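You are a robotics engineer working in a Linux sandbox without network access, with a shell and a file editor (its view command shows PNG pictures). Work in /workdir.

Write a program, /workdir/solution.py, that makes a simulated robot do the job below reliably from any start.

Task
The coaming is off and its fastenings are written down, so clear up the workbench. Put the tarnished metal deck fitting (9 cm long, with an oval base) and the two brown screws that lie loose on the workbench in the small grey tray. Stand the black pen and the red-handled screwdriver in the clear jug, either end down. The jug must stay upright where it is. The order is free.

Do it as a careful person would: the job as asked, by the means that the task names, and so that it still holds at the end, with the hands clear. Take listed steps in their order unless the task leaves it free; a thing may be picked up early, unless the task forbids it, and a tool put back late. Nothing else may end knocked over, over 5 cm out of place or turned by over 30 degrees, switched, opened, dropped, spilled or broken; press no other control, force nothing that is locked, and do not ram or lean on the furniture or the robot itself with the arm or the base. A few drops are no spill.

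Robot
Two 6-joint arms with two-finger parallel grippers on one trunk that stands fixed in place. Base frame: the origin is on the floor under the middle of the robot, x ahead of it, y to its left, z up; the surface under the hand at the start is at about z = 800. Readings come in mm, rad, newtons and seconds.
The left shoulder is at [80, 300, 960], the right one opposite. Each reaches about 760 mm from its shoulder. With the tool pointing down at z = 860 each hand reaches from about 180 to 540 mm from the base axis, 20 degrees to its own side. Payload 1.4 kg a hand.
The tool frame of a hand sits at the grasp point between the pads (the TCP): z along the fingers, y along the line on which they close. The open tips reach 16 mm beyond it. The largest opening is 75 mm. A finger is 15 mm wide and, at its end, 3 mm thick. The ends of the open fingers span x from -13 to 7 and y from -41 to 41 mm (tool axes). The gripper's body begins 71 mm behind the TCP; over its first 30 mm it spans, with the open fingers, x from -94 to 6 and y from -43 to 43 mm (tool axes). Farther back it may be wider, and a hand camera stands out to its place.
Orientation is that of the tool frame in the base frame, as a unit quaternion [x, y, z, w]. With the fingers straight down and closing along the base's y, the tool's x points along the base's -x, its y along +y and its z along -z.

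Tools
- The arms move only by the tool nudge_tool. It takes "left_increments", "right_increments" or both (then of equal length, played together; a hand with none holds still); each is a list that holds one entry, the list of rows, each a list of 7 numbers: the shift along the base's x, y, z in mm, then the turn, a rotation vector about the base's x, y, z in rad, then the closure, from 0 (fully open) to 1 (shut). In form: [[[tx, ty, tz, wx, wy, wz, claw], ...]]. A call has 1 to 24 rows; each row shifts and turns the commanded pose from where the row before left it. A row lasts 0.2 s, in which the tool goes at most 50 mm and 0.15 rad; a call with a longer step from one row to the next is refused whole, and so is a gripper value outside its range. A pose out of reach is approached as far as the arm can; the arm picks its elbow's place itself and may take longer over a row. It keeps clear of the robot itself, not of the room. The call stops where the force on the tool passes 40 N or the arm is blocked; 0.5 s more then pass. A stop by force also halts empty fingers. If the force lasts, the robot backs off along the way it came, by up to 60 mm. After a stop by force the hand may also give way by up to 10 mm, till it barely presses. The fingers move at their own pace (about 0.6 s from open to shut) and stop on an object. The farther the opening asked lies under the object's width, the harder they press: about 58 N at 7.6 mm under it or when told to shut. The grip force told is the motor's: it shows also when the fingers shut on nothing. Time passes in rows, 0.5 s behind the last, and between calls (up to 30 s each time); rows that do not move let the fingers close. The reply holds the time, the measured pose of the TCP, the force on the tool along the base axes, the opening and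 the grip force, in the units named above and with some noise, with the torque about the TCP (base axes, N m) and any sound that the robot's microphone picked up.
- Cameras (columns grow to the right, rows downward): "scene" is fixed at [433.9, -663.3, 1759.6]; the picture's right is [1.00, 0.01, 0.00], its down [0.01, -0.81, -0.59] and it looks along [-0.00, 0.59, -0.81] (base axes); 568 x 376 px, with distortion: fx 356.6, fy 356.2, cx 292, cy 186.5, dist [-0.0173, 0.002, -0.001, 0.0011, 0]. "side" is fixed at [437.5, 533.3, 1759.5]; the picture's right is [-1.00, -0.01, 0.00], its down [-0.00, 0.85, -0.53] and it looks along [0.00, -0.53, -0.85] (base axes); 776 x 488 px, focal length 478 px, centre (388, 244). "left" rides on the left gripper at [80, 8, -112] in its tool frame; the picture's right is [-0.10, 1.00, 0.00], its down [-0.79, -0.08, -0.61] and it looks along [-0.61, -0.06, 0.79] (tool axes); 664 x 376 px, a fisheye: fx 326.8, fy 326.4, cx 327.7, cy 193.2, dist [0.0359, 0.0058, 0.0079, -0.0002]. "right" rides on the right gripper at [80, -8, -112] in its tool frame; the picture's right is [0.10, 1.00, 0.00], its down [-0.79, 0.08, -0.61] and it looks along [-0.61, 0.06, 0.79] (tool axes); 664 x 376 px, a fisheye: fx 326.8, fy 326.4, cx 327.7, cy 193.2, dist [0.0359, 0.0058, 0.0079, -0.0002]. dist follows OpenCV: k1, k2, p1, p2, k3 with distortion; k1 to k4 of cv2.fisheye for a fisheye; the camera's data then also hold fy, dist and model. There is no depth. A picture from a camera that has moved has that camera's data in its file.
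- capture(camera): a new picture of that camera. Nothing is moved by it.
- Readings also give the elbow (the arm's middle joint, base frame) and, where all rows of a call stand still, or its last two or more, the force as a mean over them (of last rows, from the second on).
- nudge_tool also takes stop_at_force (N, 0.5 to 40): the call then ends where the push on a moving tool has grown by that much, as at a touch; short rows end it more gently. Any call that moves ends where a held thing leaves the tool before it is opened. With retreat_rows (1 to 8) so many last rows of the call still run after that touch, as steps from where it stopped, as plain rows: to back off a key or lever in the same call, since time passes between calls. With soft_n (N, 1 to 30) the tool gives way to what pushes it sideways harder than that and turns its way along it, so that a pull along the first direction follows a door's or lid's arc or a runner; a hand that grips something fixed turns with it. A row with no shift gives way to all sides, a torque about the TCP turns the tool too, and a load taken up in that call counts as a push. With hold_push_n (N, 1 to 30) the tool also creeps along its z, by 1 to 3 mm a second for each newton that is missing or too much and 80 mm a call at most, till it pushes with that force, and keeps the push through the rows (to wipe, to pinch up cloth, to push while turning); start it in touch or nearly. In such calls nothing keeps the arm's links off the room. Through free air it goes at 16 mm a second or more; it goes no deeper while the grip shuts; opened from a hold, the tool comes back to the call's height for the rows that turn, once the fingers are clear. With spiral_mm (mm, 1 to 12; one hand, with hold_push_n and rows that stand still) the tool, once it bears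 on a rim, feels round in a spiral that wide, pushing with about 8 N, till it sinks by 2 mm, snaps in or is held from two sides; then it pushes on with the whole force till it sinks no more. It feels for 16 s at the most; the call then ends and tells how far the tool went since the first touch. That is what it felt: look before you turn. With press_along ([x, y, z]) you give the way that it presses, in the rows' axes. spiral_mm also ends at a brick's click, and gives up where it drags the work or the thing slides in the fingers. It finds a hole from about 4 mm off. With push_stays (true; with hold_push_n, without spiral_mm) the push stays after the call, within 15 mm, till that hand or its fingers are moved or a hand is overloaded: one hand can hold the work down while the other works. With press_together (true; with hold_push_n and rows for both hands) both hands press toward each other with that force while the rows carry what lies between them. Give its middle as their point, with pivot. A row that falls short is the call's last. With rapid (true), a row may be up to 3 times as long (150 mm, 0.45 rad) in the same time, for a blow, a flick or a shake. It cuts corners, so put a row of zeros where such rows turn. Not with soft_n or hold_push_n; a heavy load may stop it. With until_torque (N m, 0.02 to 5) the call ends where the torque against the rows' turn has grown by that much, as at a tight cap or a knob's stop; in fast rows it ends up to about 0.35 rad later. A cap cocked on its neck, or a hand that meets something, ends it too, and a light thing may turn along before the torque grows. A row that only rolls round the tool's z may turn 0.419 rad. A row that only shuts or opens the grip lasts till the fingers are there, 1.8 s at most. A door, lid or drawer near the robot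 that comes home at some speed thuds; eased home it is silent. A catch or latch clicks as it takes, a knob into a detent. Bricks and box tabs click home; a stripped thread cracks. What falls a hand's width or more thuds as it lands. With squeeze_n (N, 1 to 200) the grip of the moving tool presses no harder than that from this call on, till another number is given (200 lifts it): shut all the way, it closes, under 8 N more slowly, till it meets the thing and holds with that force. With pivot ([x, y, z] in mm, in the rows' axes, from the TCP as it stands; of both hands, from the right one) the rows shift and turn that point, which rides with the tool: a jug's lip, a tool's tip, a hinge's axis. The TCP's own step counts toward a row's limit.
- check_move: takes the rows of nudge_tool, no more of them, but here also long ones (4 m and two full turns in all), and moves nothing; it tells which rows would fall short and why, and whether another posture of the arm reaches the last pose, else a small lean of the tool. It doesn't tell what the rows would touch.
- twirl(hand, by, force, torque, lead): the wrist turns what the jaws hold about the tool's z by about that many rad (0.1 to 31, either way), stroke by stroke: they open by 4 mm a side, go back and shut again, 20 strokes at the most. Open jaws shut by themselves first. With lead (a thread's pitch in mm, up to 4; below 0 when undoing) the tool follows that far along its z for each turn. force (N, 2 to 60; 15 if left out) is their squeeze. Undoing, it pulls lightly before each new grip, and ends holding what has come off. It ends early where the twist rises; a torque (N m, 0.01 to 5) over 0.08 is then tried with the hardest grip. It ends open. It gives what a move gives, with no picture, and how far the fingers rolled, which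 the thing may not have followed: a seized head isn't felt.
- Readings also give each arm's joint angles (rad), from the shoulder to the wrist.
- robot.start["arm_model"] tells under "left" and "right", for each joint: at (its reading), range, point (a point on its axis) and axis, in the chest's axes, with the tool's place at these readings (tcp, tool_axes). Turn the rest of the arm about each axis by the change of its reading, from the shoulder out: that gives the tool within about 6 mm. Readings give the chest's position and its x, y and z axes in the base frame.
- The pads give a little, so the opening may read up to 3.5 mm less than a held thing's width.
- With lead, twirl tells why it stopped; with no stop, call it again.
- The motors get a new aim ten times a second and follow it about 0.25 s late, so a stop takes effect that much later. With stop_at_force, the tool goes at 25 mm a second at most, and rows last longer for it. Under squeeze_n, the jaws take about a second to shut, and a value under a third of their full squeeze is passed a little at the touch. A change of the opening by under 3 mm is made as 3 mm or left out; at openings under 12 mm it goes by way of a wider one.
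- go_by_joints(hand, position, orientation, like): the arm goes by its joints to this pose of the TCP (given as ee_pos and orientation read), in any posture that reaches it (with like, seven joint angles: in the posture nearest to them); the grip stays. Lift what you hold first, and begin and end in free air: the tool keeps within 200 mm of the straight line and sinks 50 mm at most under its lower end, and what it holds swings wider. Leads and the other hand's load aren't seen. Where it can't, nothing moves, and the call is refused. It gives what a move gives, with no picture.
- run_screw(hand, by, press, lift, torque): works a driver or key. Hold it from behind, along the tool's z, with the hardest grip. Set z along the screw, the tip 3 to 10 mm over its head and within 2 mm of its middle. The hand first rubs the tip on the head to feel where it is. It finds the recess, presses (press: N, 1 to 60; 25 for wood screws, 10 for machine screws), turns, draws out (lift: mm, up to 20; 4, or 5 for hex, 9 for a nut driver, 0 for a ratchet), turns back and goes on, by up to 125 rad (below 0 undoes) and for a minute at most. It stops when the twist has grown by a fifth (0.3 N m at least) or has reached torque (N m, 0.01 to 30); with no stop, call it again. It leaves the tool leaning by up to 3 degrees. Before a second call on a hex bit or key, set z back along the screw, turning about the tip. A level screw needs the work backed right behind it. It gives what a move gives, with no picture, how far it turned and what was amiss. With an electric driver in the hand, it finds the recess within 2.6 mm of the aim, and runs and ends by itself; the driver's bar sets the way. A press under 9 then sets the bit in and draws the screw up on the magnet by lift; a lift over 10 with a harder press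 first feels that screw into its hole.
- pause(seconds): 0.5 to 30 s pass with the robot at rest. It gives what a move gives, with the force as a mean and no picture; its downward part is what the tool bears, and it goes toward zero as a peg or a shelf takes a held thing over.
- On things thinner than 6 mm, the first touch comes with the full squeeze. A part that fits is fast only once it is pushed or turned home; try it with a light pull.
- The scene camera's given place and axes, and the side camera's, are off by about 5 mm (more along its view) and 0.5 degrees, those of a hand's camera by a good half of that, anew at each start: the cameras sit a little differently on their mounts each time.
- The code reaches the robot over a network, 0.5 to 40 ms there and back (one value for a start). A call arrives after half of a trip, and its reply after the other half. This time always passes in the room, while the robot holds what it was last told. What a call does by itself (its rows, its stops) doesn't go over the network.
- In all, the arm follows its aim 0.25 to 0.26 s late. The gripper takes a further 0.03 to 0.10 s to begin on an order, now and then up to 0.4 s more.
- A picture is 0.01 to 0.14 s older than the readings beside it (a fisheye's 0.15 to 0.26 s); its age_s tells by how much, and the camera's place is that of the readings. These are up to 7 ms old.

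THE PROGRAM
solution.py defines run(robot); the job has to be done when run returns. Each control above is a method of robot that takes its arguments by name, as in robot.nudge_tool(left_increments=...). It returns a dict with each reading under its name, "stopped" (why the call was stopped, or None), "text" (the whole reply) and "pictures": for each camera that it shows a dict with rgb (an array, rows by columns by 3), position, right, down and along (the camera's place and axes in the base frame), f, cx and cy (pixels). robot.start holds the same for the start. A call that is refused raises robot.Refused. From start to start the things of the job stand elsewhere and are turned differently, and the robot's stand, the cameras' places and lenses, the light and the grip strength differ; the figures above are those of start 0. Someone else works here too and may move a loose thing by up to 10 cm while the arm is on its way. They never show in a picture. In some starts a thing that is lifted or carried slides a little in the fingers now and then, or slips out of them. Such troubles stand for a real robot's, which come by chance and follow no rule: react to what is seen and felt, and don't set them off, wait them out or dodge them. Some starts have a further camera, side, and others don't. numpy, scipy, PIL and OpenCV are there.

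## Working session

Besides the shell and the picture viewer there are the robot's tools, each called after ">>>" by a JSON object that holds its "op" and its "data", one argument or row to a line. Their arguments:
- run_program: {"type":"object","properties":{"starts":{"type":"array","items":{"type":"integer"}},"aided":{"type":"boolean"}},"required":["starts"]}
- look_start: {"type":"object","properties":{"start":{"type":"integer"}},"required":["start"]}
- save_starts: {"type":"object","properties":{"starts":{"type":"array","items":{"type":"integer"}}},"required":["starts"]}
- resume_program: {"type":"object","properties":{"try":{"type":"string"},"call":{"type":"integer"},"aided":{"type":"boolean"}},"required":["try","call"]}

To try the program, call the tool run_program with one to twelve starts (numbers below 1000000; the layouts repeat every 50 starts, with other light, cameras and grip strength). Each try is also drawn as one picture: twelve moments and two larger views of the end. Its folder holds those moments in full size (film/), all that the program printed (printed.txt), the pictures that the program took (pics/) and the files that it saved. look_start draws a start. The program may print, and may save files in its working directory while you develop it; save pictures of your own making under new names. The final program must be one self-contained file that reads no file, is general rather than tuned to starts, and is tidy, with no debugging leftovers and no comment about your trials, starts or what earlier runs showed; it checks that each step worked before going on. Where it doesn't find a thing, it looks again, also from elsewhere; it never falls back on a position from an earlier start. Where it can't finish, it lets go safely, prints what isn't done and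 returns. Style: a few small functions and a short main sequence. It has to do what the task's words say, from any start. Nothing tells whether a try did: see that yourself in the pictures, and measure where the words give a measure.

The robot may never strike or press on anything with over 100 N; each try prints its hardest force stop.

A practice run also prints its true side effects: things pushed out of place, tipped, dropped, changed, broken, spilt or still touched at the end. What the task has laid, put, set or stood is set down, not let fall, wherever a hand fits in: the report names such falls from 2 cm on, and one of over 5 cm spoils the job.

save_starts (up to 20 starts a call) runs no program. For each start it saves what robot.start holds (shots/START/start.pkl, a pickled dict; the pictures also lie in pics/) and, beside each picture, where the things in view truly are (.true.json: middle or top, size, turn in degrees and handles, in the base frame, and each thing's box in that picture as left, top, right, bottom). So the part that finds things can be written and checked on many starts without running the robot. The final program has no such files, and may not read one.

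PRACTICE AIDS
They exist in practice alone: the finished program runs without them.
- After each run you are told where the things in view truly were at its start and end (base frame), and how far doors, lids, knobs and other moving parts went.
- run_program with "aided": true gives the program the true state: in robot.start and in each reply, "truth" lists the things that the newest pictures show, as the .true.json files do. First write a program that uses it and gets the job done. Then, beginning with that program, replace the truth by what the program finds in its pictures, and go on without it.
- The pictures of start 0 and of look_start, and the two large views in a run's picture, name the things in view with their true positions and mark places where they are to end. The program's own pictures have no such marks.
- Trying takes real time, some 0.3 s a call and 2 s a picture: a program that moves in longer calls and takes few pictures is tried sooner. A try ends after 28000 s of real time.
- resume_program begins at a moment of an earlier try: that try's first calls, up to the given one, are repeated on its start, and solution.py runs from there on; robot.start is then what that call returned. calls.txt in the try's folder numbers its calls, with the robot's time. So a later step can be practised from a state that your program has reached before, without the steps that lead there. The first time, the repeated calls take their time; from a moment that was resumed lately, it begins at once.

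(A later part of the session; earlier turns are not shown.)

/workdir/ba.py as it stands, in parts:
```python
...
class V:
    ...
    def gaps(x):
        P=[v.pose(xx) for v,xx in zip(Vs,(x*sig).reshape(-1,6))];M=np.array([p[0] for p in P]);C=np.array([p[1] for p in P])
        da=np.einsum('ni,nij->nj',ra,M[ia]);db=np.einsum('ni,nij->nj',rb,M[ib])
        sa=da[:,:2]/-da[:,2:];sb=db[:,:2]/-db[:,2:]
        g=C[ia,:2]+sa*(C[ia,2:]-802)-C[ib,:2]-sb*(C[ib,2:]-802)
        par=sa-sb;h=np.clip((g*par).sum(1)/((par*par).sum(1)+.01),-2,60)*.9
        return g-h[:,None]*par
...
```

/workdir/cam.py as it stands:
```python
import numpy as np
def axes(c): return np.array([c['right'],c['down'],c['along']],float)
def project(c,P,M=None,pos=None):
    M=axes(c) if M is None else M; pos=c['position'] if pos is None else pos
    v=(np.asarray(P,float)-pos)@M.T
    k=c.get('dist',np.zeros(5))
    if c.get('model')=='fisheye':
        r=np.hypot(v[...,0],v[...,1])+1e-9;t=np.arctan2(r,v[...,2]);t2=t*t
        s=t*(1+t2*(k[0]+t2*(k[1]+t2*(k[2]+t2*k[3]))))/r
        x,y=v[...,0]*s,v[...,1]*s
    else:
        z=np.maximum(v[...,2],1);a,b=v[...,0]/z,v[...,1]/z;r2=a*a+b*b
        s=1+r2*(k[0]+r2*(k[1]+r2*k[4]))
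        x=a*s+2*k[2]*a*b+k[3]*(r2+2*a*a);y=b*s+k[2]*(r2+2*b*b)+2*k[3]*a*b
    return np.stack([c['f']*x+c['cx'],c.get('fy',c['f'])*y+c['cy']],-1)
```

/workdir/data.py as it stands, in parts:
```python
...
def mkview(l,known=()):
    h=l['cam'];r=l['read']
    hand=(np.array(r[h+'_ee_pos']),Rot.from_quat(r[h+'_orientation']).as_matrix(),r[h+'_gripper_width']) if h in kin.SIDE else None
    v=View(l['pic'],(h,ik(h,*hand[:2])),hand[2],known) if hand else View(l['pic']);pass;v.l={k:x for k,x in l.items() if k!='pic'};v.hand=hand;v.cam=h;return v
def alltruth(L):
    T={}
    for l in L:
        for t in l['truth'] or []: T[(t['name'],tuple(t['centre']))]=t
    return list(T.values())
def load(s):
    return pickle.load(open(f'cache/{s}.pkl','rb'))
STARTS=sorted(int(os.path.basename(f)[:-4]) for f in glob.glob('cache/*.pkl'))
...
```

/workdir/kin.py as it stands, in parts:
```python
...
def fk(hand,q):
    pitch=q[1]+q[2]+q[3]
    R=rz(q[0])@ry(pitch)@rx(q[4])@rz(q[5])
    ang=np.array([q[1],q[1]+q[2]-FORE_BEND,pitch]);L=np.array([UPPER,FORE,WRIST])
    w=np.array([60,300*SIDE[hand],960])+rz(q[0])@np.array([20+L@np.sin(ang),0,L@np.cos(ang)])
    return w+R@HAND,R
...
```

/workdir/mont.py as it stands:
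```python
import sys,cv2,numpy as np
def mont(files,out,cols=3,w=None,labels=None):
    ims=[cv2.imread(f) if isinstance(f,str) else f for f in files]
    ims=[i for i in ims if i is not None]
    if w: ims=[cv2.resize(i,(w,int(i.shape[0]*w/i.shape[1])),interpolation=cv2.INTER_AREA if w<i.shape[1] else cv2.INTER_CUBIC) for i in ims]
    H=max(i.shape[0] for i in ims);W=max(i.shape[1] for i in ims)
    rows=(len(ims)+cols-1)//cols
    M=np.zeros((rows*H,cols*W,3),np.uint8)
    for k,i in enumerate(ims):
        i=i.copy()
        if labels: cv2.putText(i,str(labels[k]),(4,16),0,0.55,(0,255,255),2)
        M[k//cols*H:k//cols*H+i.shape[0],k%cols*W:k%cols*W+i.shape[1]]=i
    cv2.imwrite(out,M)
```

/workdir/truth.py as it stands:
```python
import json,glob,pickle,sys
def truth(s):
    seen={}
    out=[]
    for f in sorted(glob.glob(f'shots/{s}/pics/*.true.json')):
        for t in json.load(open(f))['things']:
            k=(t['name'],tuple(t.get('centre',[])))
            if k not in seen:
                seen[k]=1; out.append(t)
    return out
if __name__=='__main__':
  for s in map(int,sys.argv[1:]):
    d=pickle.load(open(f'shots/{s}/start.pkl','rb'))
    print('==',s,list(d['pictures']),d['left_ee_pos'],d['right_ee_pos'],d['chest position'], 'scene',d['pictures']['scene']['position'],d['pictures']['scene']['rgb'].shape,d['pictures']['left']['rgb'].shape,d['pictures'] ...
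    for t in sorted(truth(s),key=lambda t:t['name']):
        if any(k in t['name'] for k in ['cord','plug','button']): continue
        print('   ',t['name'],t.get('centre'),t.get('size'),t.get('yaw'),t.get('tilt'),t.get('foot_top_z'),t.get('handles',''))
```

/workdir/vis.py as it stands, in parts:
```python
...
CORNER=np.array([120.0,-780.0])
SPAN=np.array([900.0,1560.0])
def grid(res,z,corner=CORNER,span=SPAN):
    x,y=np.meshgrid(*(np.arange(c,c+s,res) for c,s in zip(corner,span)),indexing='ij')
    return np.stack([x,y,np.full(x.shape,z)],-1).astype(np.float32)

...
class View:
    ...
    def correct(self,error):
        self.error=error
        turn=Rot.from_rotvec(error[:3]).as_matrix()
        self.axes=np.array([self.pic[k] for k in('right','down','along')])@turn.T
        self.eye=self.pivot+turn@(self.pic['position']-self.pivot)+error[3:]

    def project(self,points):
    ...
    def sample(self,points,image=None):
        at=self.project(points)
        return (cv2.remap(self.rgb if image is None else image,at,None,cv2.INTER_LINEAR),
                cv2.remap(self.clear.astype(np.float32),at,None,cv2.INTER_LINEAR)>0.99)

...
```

View /workdir/start0/pics/000_side.png

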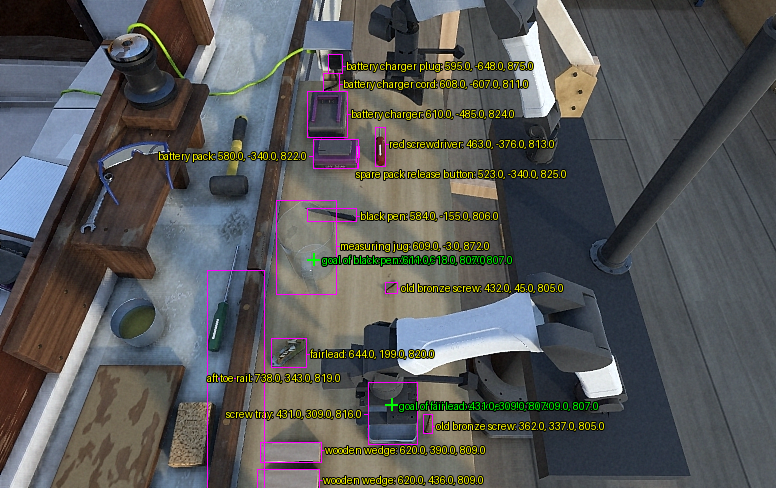

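```bash
cd /workdir; ls v | head -80; cat ortho.py; python3 truth.py 0 2
```

```text
a.png
b.png
from kin import *
from cam import *
import cv2
from mont import mont
def ortho(c,x0=150,x1=850,y0=-650,y1=650,res=2,z=803,M=None,pos=None):
    X,Y=np.meshgrid(np.arange(x0,x1,res),np.arange(y0,y1,res),indexing='ij')
    u=project(c,np.stack([X,Y,np.full(X.shape,z)],-1),M,pos).astype(np.float32)
    return cv2.remap(c['rgb'],u[...,0],u[...,1],cv2.INTER_LINEAR)
def overlay(c,truth,M=None,pos=None,scale=1):
    im=cv2.resize(np.ascontiguousarray(c['rgb'][...,::-1]),None,fx=scale,fy=scale,interpolation=cv2.INTER_CUBIC)
    for t in truth:
        if 'size' not in t or 'rail' in t['name']: continue
        l,w,h=t['size'];R=rz(np.radians(t['yaw']));C=np.array(t['centre'])
        if 'jug' in t['name']:
            C=C-R@[20,0,0];a=np.linspace(0,2*np.pi,40)
            loops=[np.c_[r*np.cos(a),r*np.sin(a),0*a+z]+C for r,z in((60,73),(45,-72))]
        elif 'tray' in t['name']: loops=[np.array([[l,w,h],[l,-w,h],[-l,-w,h],[-l,w,h],[l,w,h]])/2@R.T+C]
        else: loops=[np.array([[l,0,0],[-l,0,0]])/2@R.T+C]
        for P in loops:
            P=np.concatenate([np.linspace(a,b,5) for a,b in zip(P[:-1],P[1:])])
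            u=(project(c,P,M,pos)+.5)*scale-.5
            if np.abs(u).max()<3000: cv2.polylines(im,[np.round(u*16).astype(np.int32)],False,(0,255,0),1,cv2.LINE_AA,4)
    return im
== 0 ['scene', 'right', 'left', 'side'] [397.6, 302.3, 885.1] [353.5, -505.5, 886.1] [0.1, 0.1, 960.0] scene [ 433.9 -663.3 1759.6] (376, 568, 3) (376, 664, 3) 326.8
    aft toe rail [738.0, 343.0, 819.0] [641.0, 32.0, 38.0] 90.0 0 [800.0, 838.0] 
    battery charger [610.0, -485.0, 824.0] [150.0, 100.0, 49.0] 90.0 0 [800.0, 849.0] 
    battery pack [580.0, -340.0, 822.0] [114.0, 76.0, 44.0] 180.0 180 [800.0, 844.0] 
    black pen [584.0, -155.0, 806.0] [132.0, 14.0, 11.0] 165.0 0 [800.0, 811.0] 
    fairlead [644.0, 199.0, 820.0] [86.0, 35.0, 47.0] -139.0 3 [796.0, 845.0] 
    measuring jug [609.0, -3.0, 872.0] [173.0, 120.0, 145.0] 96.0 0 [800.0, 945.0] [[601.0, 76.0, 880.0]]
    old bronze screw [432.0, 45.0, 805.0] [37.0, 10.0, 10.0] 44.0 0 [799.0, 810.0] 
    old bronze screw [362.0, 337.0, 805.0] [37.0, 10.0, 10.0] 71.0 0 [799.0, 810.0] 
    red screwdriver [463.0, -376.0, 813.0] [133.0, 26.0, 26.0] -88.0 0 [800.0, 826.0] 
    screw tray [431.0, 309.0, 816.0] [130.0, 90.0, 32.0] 89.0 0 [800.0, 832.0] 
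    wooden wedge [620.0, 390.0, 809.0] [110.0, 32.0, 18.0] -180.0 0 [800.0, 818.0] 
    wooden wedge [620.0, 436.0, 809.0] [110.0, 32.0, 18.0] -180.0 0 [800.0, 818.0] 
    wooden wedge [620.0, 482.0, 809.0] [110.0, 32.0, 18.0] -180.0 0 [800.0, 818.0] 
== 2 ['scene', 'right', 'left', 'side'] [397.8, 300.3, 885.3] [397.3, -299.6, 884.5] [-0.1, 0.0, 960.0] scene [1067.2   -5.6 1518.7] (376, 568, 3) (376, 664, 3) 326.8
    aft toe rail [688.0, 243.0, 819.0] [641.0, 32.0, 38.0] 90.0 0 [800.0, 838.0] 
    battery charger [560.0, -585.0, 824.0] [150.0, 100.0, 49.0] 90.0 0 [800.0, 849.0] 
    battery pack [530.0, -440.0, 822.0] [114.0, 76.0, 44.0] 180.0 180 [800.0, 844.0] 
    black pen [382.0, -294.0, 806.0] [132.0, 14.0, 11.0] -159.0 0 [800.0, 811.0] 
    fairlead [617.0, 30.0, 820.0] [86.0, 35.0, 47.0] 94.0 3 [796.0, 845.0] 
    forward toe rail [688.0, -402.0, 819.0] [642.0, 32.0, 38.0] 90.0 0 [800.0, 838.0] 
    measuring jug [526.0, -149.0, 872.0] [173.0, 120.0, 145.0] 170.0 0 [800.0, 945.0] [[446.0, -135.0, 880.0]]
    old bronze screw [486.0, -55.0, 805.0] [37.0, 10.0, 10.0] 2.0 0 [799.0, 810.0] 
    old bronze screw [383.0, 29.0, 805.0] [37.0, 10.0, 10.0] -97.0 0 [799.0, 810.0] 
    red screwdriver [363.0, -170.0, 813.0] [133.0, 26.0, 26.0] 112.0 0 [800.0, 826.0] 
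    sanding block [755.0, 260.0, 815.0] [110.0, 62.0, 30.0] 92.0 0 [800.0, 830.0] 
    screw tray [363.0, 163.0, 816.0] [130.0, 90.0, 32.0] 53.0 0 [800.0, 832.0] 
    wooden wedge [570.0, 290.0, 809.0] [110.0, 32.0, 18.0] -180.0 0 [800.0, 818.0] 
    wooden wedge [570.0, 336.0, 809.0] [110.0, 32.0, 18.0] -180.0 0 [800.0, 818.0] 
    wooden wedge [570.0, 382.0, 809.0] [110.0, 32.0, 18.0] -180.0 0 [800.0, 818.0] 
```

```bash
cd /workdir; cat > mos.py <<'E'
from data import *
from mont import mont
import warnings
def tones(view):
    "log colour relative to the bench wood"
    L=np.log(view.rgb.astype(np.float32)+8)
    return L
def mosaic(views,z,res=1.5,corner=CORNER,span=SPAN):
    pts=grid(res,z,corner,span)
    S=[]
    for v in views:
        img,seen=v.sample(pts,tones(v))
        core=seen&(pts[...,0]>340)&(pts[...,0]<610)
        if core.sum()<500: continue
        img=img-np.median(img[core],0)
        img[~seen]=np.nan
        S.append(img)
    S=np.array(S)
    with warnings.catch_warnings():
        warnings.simplefilter('ignore')
        return np.nanmedian(S,0),np.isfinite(S[...,0]).sum(0)
def show(M): return np.clip(np.exp(np.nan_to_num(M,nan=-5))*140,0,255).astype(np.uint8)[...,::-1]
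if __name__=='__main__':
    ims=[]
    for s in STARTS[:4]:
        V,T=load(s);t=time.time()
        M,n=mosaic(V,805,1.5,np.array([160.,-620]),np.array([660.,1200]));print(time.time()-t)
        ims.append(show(M))
    mont(ims,'v/a.png',2,labels=STARTS)
E
python3 mos.py
```

```text
1.472088098526001
1.654829978942871
1.3032574653625488
1.485534906387329
```

View /workdir/v/a.png

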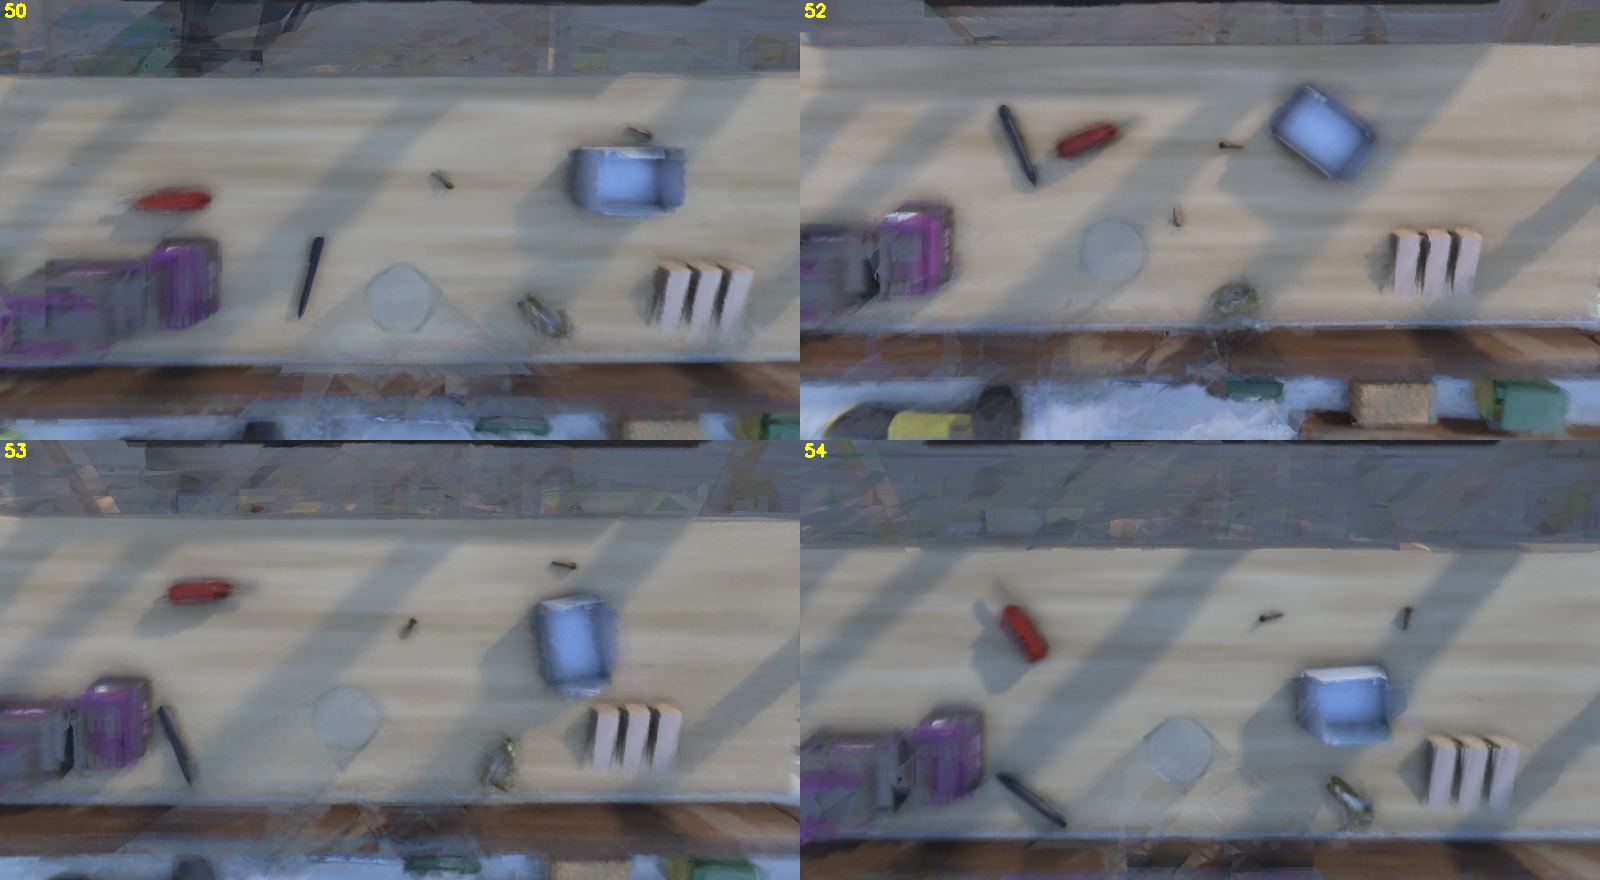

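```bash
cd /workdir; cat > t1.py <<'E'
from mos import *
rows=[]
for s in STARTS:
    V,T=load(s);row=[]
    for name,z in (('pen',806),('red screwd',813),('bronze',805),('fairlead',806),('jug',804),('tray',832)):
        for t in T:
            if name in t['name'] and 'size' in t:
                c=np.array(t['centre'][:2],float)
                if name=='jug': c-=20*np.array([np.cos(np.radians(t['yaw'])),np.sin(np.radians(t['yaw']))])
                pts=grid(1,z,c-80,(160,160));S=[]
                for v in V:
                    L=tones(v);P=grid(6,800);img,seen=v.sample(P,L);core=seen&(P[...,0]>340)&(P[...,0]<610)
                    if core.sum()<50: continue
                    w=np.median(img[core],0)
                    img,seen=v.sample(pts,L-w);img[~seen]=np.nan;S.append(img)
                with warnings.catch_warnings():
                    warnings.simplefilter('ignore');im=np.ascontiguousarray(show(np.nanmedian(S,0)))
                cv2.drawMarker(im,(80,80),(0,255,0),0,5)
                row.append(im)
    rows.append(row[:7]+[np.zeros((160,160,3),np.uint8)]*(7-len(row)))
mont(sum(rows[:6],[]),'v/a.png',7,w=200);mont(sum(rows[6:],[]),'v/b.png',7,w=200)
E
python3 t1.py
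```

```text
(no output)
```

View /workdir/v/a.png

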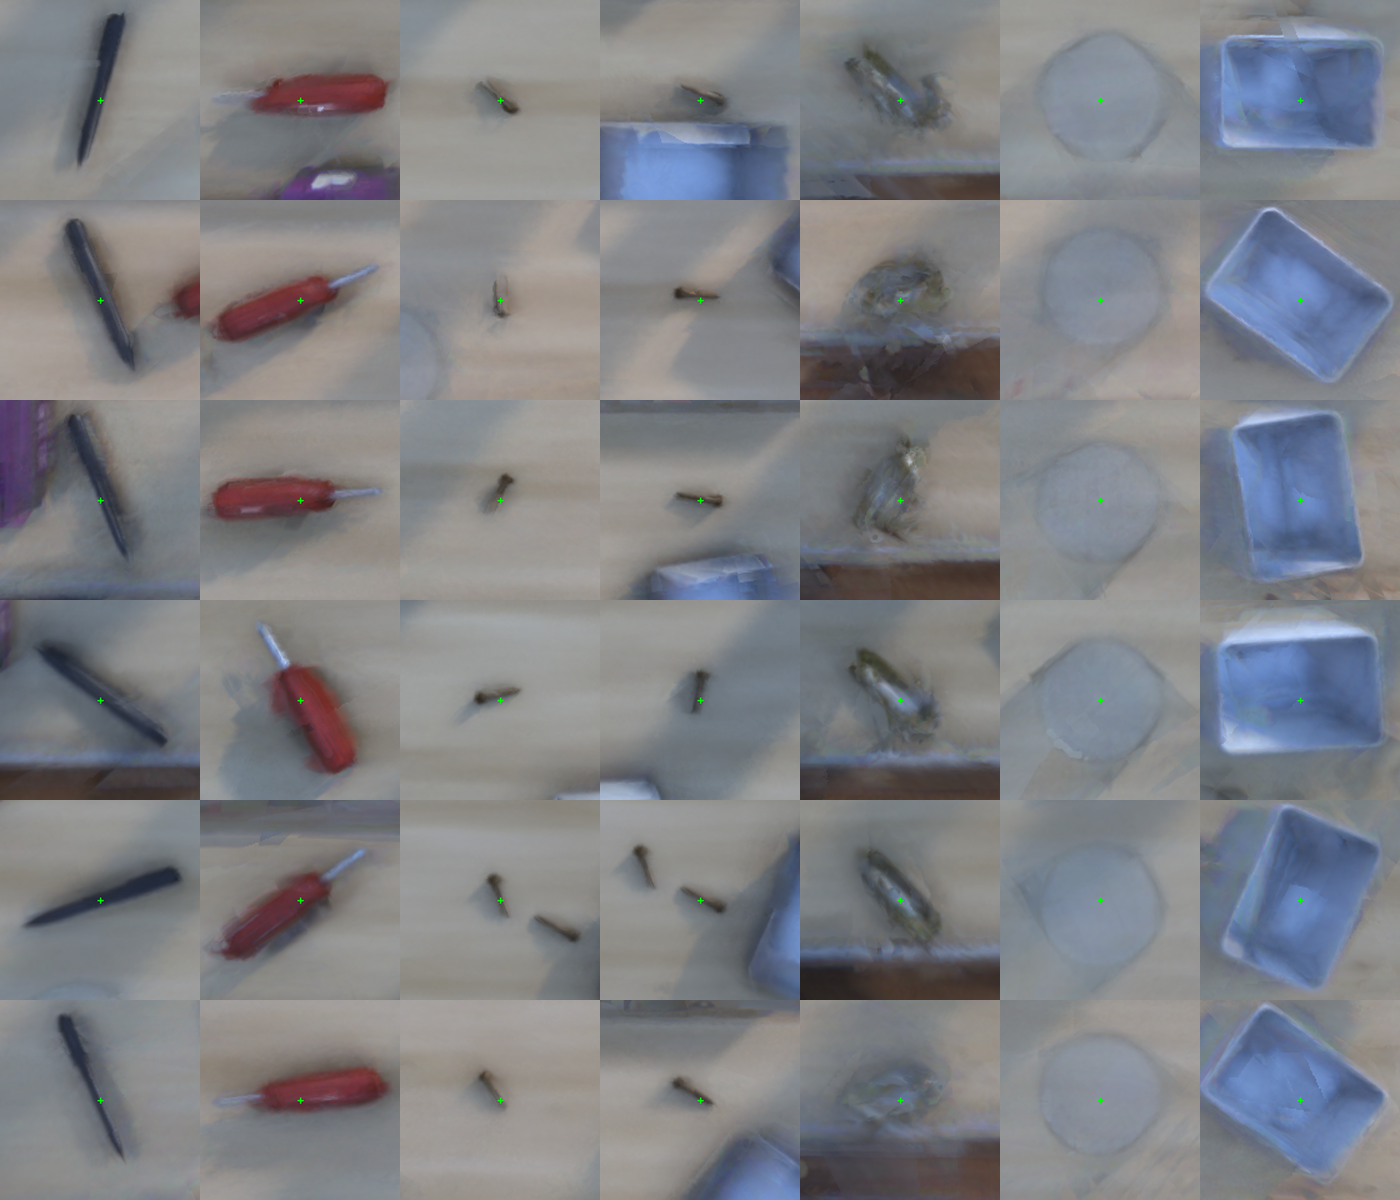

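View /workdir/v/b.png

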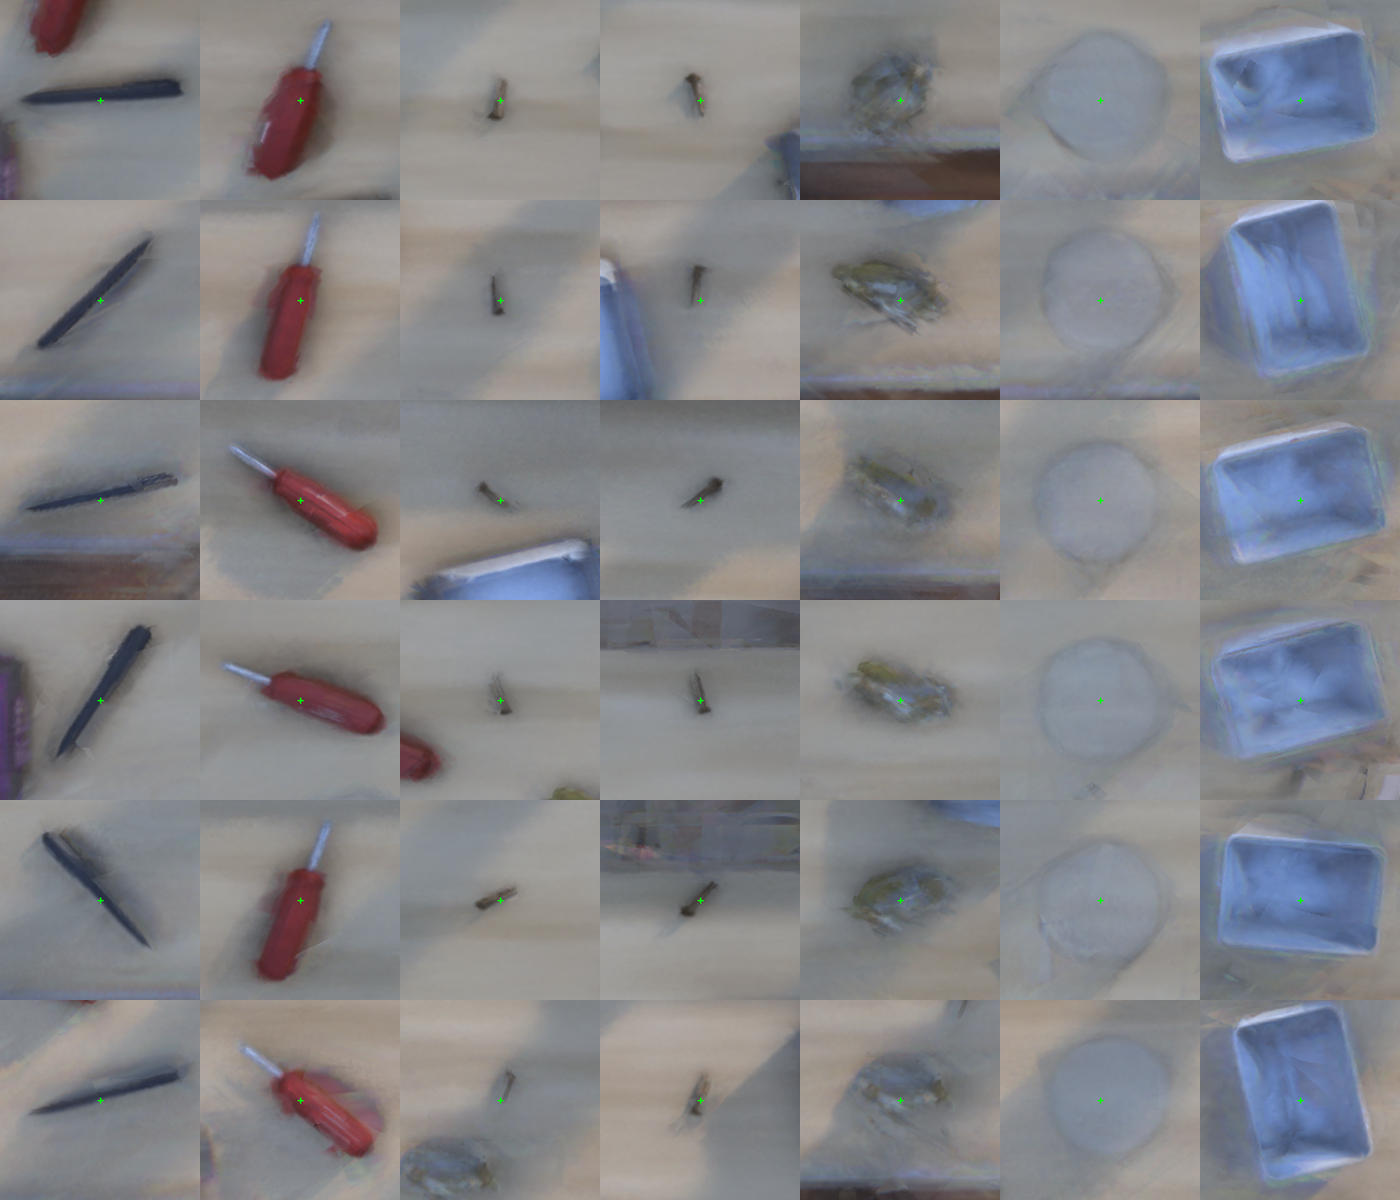

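```bash
cd /workdir; cat > t2.py <<'E'
from mos import *
ims=[]
L=pickle.load(open('runs/005_start7/log.pkl','rb'))
T=alltruth(L);f=[t for t in T if 'fairlead' in t['name']][0];print(f)
for l in L:
    if l['cam']!='left': continue
    v=View(l['pic']) if 0 else mkview(l)
    u=v.project(np.array(f['centre']));d=np.linalg.norm(v.eye-f['centre'])
    print(l['tag'],u,d,v.eye.round())
    if d<330 and 0<u[0]<664 and 0<u[1]<376:
        r=int(326*75/d);im=cv2.getRectSubPix(v.rgb,(2*r,2*r),tuple(map(float,u)))
        ims.append(im[...,::-1])
mont(ims[:12],'v/a.png',4,w=400)
E
python3 t2.py
```

```text
{'name': 'fairlead', 'centre': [518.0, 143.0, 820.0], 'size': [86.0, 35.0, 47.0], 'yaw': 95.0, 'tilt': 3, 'foot_top_z': [796.0, 845.0]}
fair [336.47388  97.22308] 197.56178780320857 [423. 148. 993.]
fair [316.87524 155.128  ] 197.46204698625002 [491. 267. 971.]
fair [333.93964 115.19984] 190.48367384109324 [461.  54. 978.]
fair [331.63327 163.73534] 167.19787678077728 [381. 172. 912.]
other [214.15738 215.78928] 412.753122338281 [ 273.  304. 1111.]
other [214.16469 215.85606] 412.8124634746388 [ 273.  304. 1111.]
other [214.21227 215.91492] 412.87182030262124 [ 273.  304. 1111.]
other [214.17114 215.9986 ] 412.97011998448505 [ 273.  304. 1111.]
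```

View /workdir/v/a.png

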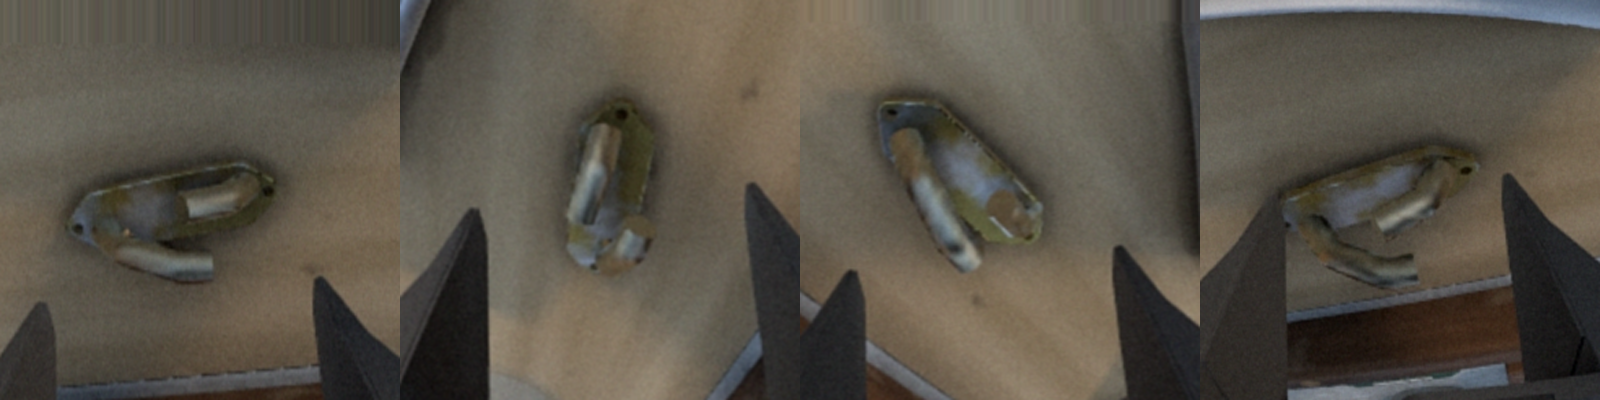

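```bash
cd /workdir; mkdir -p src
cat > src/a_geo.py <<'E'
"""Clear the workbench: fitting and screws into the tray, pen and screwdriver into the jug.

Lengths are in mm and angles in rad; poses are 4x4 frames in the robot's base frame.
"""
from dataclasses import dataclass
from itertools import product

import cv2
import numpy as np
from scipy import ndimage
from scipy.linalg import block_diag
from scipy.spatial.distance import cdist
from scipy.spatial.transform import Rotation

BENCH = 800.0
CORNER, SPAN = np.array([120.0, -780.0]), np.array([900.0, 1560.0])  # the mapped area
SIDE = {"left": 1, "right": -1}
UPPER, FORE, FORE_BEND, WRIST, HAND = 264.0, 252.2, 0.2402, 74.0, np.array([44.0, 0.0, 166.4])
LIMITS = np.array([[-2.4, -1.53, 0.45, -1.535, -1.535, -2.059], [2.4, 2.059, 3.054, 1.535, 1.535, 2.059]])


# ---------------------------------------------------------------- geometry

def frame(x=0, y=0, z=0, yaw=0, lean=0, pitch=0):
    """Frames shifted to x, y, z and then turned about their z, x and y."""
    values = np.stack(np.broadcast_arrays(x, y, z, yaw, lean, pitch), -1).astype(float)
    flat = values.reshape(-1, 6)
    frames = np.tile(np.eye(4), (len(flat), 1, 1))
    frames[:, :3, 3], frames[:, :3, :3] = flat[:, :3], Rotation.from_euler("ZXY", flat[:, 3:]).as_matrix()
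    return frames.reshape(*values.shape[:-1], 4, 4)


def tool(x, y, z, heading=0, tilt=0, lean=0):
    """Tool poses: fingers down, then tilted to point along the heading, away from the camera."""
    return frame(x, y, z, heading, lean, np.pi - tilt)


def carry(frames, points):
    return np.asarray(points) @ frames[..., :3, :3].swapaxes(-1, -2) + frames[..., None, :3, 3]


def offset(frames, change):
    """Frames turned about their own origin (rotation vector) and shifted, both in base axes."""
    moved = frames.copy()
    moved[..., :3, :3] = Rotation.from_rotvec(change[..., :3]).as_matrix() @ frames[..., :3, :3]
    moved[..., :3, 3] += change[..., 3:]
    return moved


def change(start, end):
    return np.r_[Rotation.from_matrix(end[:3, :3] @ start[:3, :3].T).as_rotvec(), end[:3, 3] - start[:3, 3]]


def combinations(*choices):
    return np.array(list(product(*choices)), float).T


def along(corners, step):
    """Points at most a step apart on the line through the corners."""
    parts = [np.linspace(a, b, int(np.linalg.norm(np.subtract(a, b)[:3]) / step) + 2)[1:]
             for a, b in zip(corners, corners[1:])]
    return np.concatenate([corners[:1], *parts])


def links(hand, joints):
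    """The frames of elbow, wrist and tool at these joint angles."""
    q = np.moveaxis(joints, -1, 0)
    elbow = frame(60, 300 * SIDE[hand], 960, q[0]) @ frame(20, pitch=q[1]) @ frame(z=UPPER, pitch=q[2] - FORE_BEND)
    wrist = elbow @ frame(z=FORE, pitch=q[3] + FORE_BEND)
    return elbow, wrist, wrist @ frame(z=WRIST, lean=q[4]) @ frame(yaw=q[5]) @ frame(*HAND)


def solve(hand, poses):
    """Joint angles for tool poses; out of reach, the elbow comes out straight, beyond its limit."""
    x, y, z = np.moveaxis(carry(poses, [-HAND])[..., 0, :] - [60, 300 * SIDE[hand], 960], -1, 0)
    yaw = np.arctan2(y, x)
    turn = frame(yaw=-yaw) @ poses
    pitch = np.arctan2(turn[..., 0, 2], turn[..., 2, 2]) % (2 * np.pi)
    out, up = np.hypot(x, y) - 20 - WRIST * np.sin(pitch), z - WRIST * np.cos(pitch)
    bend = np.arccos(np.clip((out**2 + up**2 - UPPER**2 - FORE**2) / (2 * UPPER * FORE), -1, 1))
    shoulder = np.arctan2(out, up) - np.arctan2(FORE * np.sin(bend), UPPER + FORE * np.cos(bend))
    return np.stack([yaw, shoulder, bend + FORE_BEND, pitch - shoulder - bend - FORE_BEND,
                     -np.arcsin(np.clip(turn[..., 1, 2], -1, 1)), np.arctan2(turn[..., 1, 0], turn[..., 1, 1])], -1)


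def slack(joints):
    return np.minimum(joints - LIMITS[0], LIMITS[1] - joints).min(-1)


def finger(opening):
    """Points on the edges of the finger on the tool's +y side."""
    x, z = along([(6, -71), (6, 16), (-6, 16), (-13, 8), (-48, -36), (-70, -46), (-94, -51)], 9).T
    thickness = np.interp(z, [-52, -5, 16], [21, 7, 3])
    return np.r_[np.c_[x, opening / 2 + 0 * z, z], np.c_[x, opening / 2 + thickness, z]]


def hand_points(opening):
    """Balls (x, y, z, radius) that outline fingers, gripper body, camera and motor."""
    fingers = np.r_[finger(opening), finger(opening) * [1, -1, 1]]
    body = [along([(1, 38, z, 5), (1, -38, z, 5), (-89, -38, z, 5), (-89, 38, z, 5), (1, 38, z, 5)], 13) for z in (-76, -96)]
    camera = along([(0, 0, -115, 12), (75, 0, -122, 12), (94, 0, -122, 26)], 15)
    motor = [(-44, 0, z, 40) for z in (-115, -140, -166)]
    return np.concatenate([np.c_[fingers, np.zeros(len(fingers))], *body, camera, motor])
E
cat > t3.py <<'E'
exec(open('src/a_geo.py').read())
import kin
rng=np.random.default_rng(0)
q=rng.uniform([-1,0,.6,0,-1,-2],[1,1.2,2,1.4,1,2],(5,6))
T=links('left',q)[2]
for a,b in zip(q,T):
    p,R=kin.fk('left',a);print(np.abs(p-b[:3,3]).max(),np.abs(R-b[:3,:3]).max())
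print(np.abs(solve('left',T)-q).max(),hand_points(40).shape)
for tilt in (-25,-15,0,15,30,40,45):
    r=np.arange(200,800.);ok=slack(solve('left',tool(60+r,300,815,0,np.radians(tilt))))>0
    H=hand_points(30);P=carry(tool(0,0,0,0,np.radians(tilt)),H[:,:3]);low=P[:,2]-H[:,3];tips=H[:,2]>0
    print(tilt,r[ok].min(),r[ok].max(),'body above tips',(low[H[:,2]<-30].min()-low[tips].min()).round(1))
E
python3 t3.py; cat > t4.py <<'E'
from mos import *
ims=[]
for f in ['runs/004_start1','runs/004_start4','runs/005_start7']+sorted(glob.glob('runs/007_start5*')):
  L=pickle.load(open(f+'/log.pkl','rb'));T=alltruth(L)
  for name in ('pen','red scr','tray'):
    f=[t for t in T if name in t['name']][0];best=None
    for l in L:
        if l['cam'] not in SIDE: continue
        v=View.__new__(View);v.pic=l['pic'];v.pivot=np.array(l['pic']['position']);v.correct(np.zeros(6))
        u=v.project(np.array(f['centre']));d=np.linalg.norm(v.eye-f['centre'])
        if 100<u[0]<564 and 60<u[1]<230 and (best is None or d<best[0]): best=(d,u,l['pic']['rgb'])
    if best and best[0]<370:
        d,u,rgb=best;r=int(326*100/d);ims.append(cv2.getRectSubPix(rgb,(2*r,2*r),tuple(map(float,u)))[...,::-1])
mont(ims[:15],'v/a.png',5,w=320)
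E
python3 t4.py
```

```text
5.684341886080802e-14 2.220446049250313e-16
1.1368683772161603e-13 3.3306690738754696e-16
2.2737367544323206e-13 2.220446049250313e-16
1.1368683772161603e-13 3.3306690738754696e-16
5.684341886080802e-14 1.1102230246251565e-16
1.9984014443252818e-15 (178, 4)
-25 200.0 362.0 body above tips 23.5
-15 200.0 415.0 body above tips 39.4
0 200.0 480.0 body above tips 52.0
15 200.0 543.0 body above tips 50.4
30 200.0 608.0 body above tips 45.2
40 200.0 649.0 body above tips 23.1
45 223.0 669.0 body above tips 9.4
```

View /workdir/v/a.png

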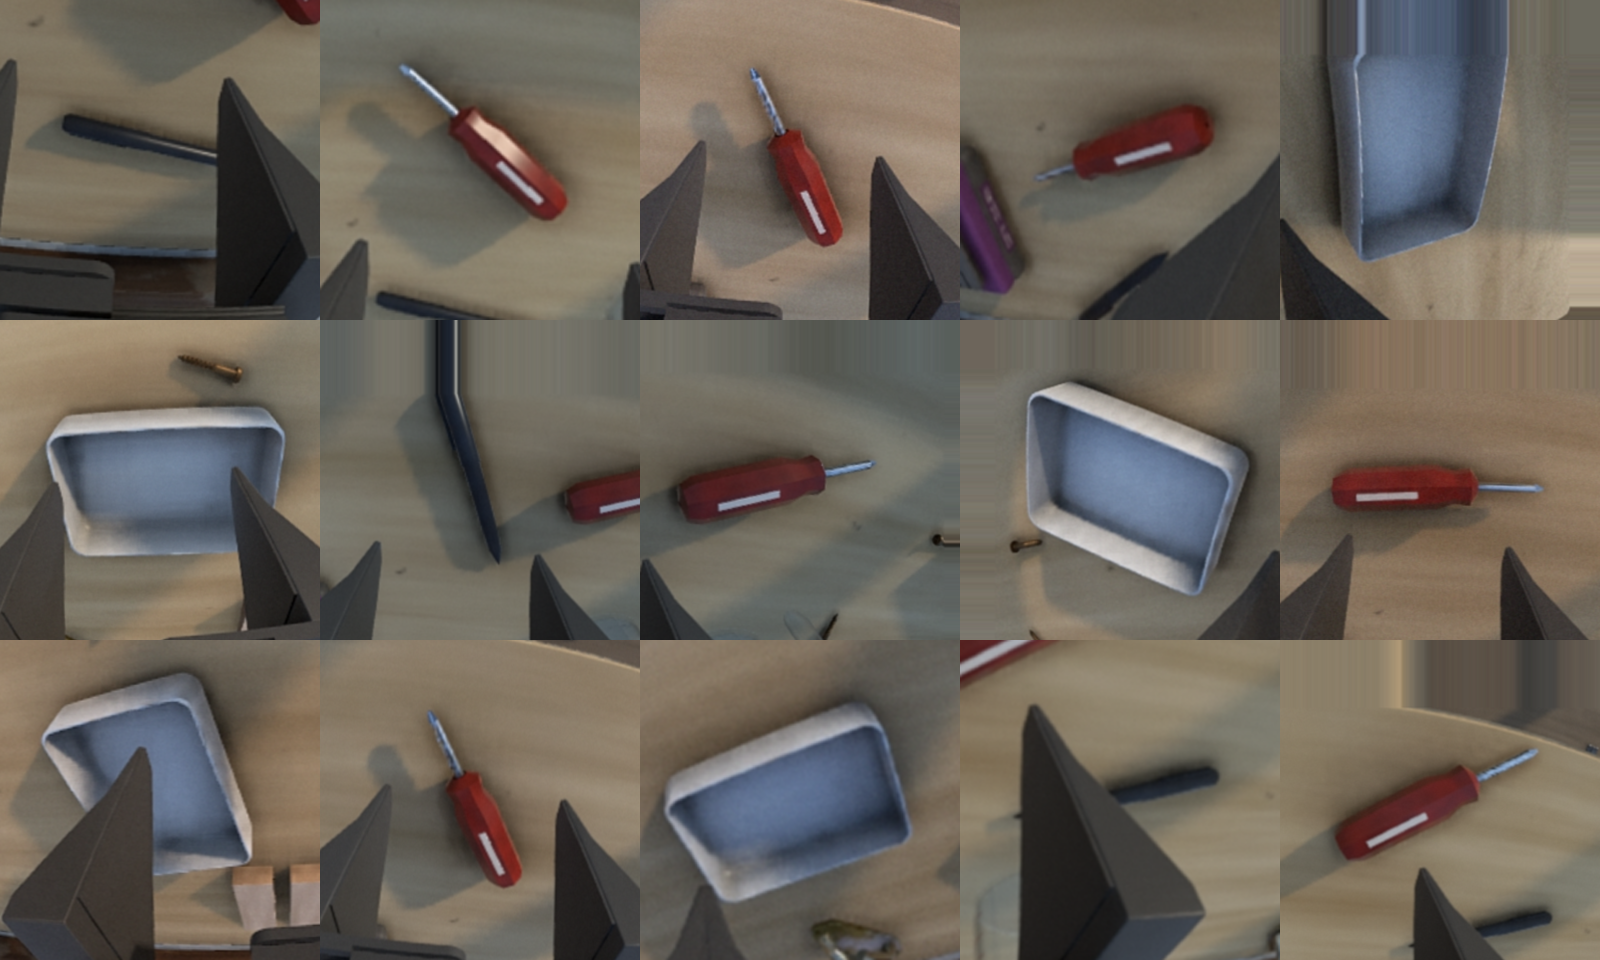

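```bash
cd /workdir; python3 - <<'E'
s=open('src/a_geo.py').read()
s=s.replace('''    bend = np.arccos(np.clip((out**2 + up**2 - UPPER**2 - FORE**2) / (2 * UPPER * FORE), -1, 1))
''','''    stretch = (out**2 + up**2 - UPPER**2 - FORE**2) / (2 * UPPER * FORE)
    bend = np.arccos(np.clip(stretch, -1, 1)) - np.maximum(stretch - 1, 0)
''')
s=s.replace('''def combinations(*choices):
    return np.array(list(product(*choices)), float).T


''','')
s=s.replace('''

# ---------------------------------------------------------------- geometry
''','''RANDOM = np.random.default_rng(0)


@dataclass(eq=False)
class Thing:
    """A thing's frame lies under its middle, with x toward its tip (a jug's handle)."""
    kind: str
    length: float
    width: float
    height: float
    goal: "Thing" = None
    pose: np.ndarray = None
    done: bool = False


# ---------------------------------------------------------------- geometry
''')
open('src/a_geo.py','w').write(s)
E
cat > src/d_plan.py <<'E'


# ---------------------------------------------------------------- planning

def outline(thing):
    """Balls (x, y, z, radius) in the thing's frame that outline it from above."""
    l, w, h = thing.length / 2, thing.width / 2, thing.height
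    if thing.kind == "tray":
        return along([(x * (l - 2), y * (w - 2), h - 2, 2) for x, y in ((1, 1), (1, -1), (-1, -1), (-1, 1), (1, 1))], 2)
    if thing.kind == "jug":
        turns = np.linspace(0, 2 * np.pi, 150)
        rings = [[r * np.cos(a), r * np.sin(a), z, 2] for r, z in ((w - 2, h - 2), (w - 10, h / 2)) for a in turns]
        return np.r_[rings, along([(w + 10, 0, h - 12, 12), (w + 38, 0, h - 12, 12)], 5)]
    return along([(w - l, 0, h - w, w), (l - w, 0, h - w, w)], 8)


def carry_balls(frames, balls):
    points = carry(frames, balls[:, :3])
    return np.concatenate([points, np.broadcast_to(balls[:, 3:], (*points.shape[:-1], 1))], -1)


class Room:
    """What the arm has to keep off: a height map, kept as one distance map for each height."""
    CELL = 2.0

    def __init__(self, clutter, things):
        tops = np.where(clutter, BENCH + 50, 0).astype(np.float32)
        tops[:10] = BENCH + 240  # the robot's own trunk
        balls = np.concatenate([carry_balls(t.pose, outline(t)) for t in things])
        for x, y, z, radius in sorted(balls, key=lambda ball: ball[2] + ball[3]):
            centre = np.round(([x, y] - CORNER) / self.CELL).astype(int)[::-1]
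            cv2.circle(tops, centre.tolist(), round(radius / self.CELL), 12 * np.ceil((z + radius - 11) / 12) + 11 - 0, -1)
        self.tops = np.unique(tops)[1:]
        self.gaps = self.CELL * np.stack(
            [cv2.distanceTransform((tops < top).astype(np.uint8), cv2.DIST_L2, 5) for top in self.tops], -1)

    def clearance(self, balls):
        cells = np.clip(np.round((balls[..., :2] - CORNER) / self.CELL).astype(int), 0, np.array(self.gaps.shape[:2]) - 1)
        above = np.maximum(balls[..., 2:3].astype(np.float32) - self.tops, 0)
        return (np.sqrt((self.gaps[cells[..., 0], cells[..., 1]]**2 + above**2).min(-1)) - balls[..., 3]).min(-1)


def search(cost, bounds, rounds=14, size=200):
    """The cheapest parameters within the bounds that breeding from random samples finds, and their cost."""
    low, high = np.transpose(bounds)
    samples = RANDOM.uniform(low, high, (5 * size, len(low)))
    costs = cost(*samples.T)
    for spread in np.geomspace(0.4, 0.03, rounds):
        best = np.argsort(costs)[:size // 5]
        mother, father = samples[RANDOM.choice(best, (2, size))]
        dice = RANDOM.random(mother.shape)
        young = np.where(dice < 0.25, father, mother) + (dice > 0.6) * RANDOM.normal(0, spread * (high - low), mother.shape)
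        young = np.clip(young, low, high)
        samples, costs = np.r_[samples[best], young], np.r_[costs[best], cost(*young.T)]
    return samples[costs.argmin()], costs.min()


IMPOSSIBLE = 1000


def shortfall(value, needed, wanted):
    """No cost from the wanted value up, 10 at the needed one, IMPOSSIBLE below it."""
    lack = np.maximum(wanted - value, 0) / (wanted - needed)
    return np.where(lack > 1, IMPOSSIBLE * lack, 10 * lack**2)


def pose_cost(arm, room, poses, opening, rise):
    """How hard it is to come straight down to these poses from a rise above."""
    joints = arm.joints(poses)
    room_to_move = np.minimum(slack(joints), slack(arm.joints(frame(z=rise) @ poses)))
    hand = hand_points(opening)
    balls = carry_balls(poses, hand)
    over_bench = (balls[..., 2] - balls[..., 3] - BENCH)[..., hand[:, 2] < -30].min(-1)
    return (shortfall(room_to_move, 0.03, 0.3) + shortfall(room.clearance(balls), 4, 18) + shortfall(over_bench, 10, 24))


def lowest(poses, balls):
    balls = carry_balls(poses, balls)
    return (balls[..., 2] - balls[..., 3]).min(-1)


def grip(thing, place, side, tilt, lean):
    """Tool poses in the thing's frame, with the fingertips around it, down on the bench."""
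    poses = tool(place, 0, 0, np.pi * np.round(side), tilt, lean) @ frame(z=-14)
    return frame(z=-lowest(poses, hand_points(thing.width)[:, :] * 1) * 0 - tips_height(poses, thing.width)) @ poses


def tips_height(poses, opening):
    return carry(poses, [(x, y * (opening / 2 + 2), 16) for x in (-6, 6) for y in (-1, 1)])[..., 2].min(-1)
E
echo
```

```text
(no output)
```

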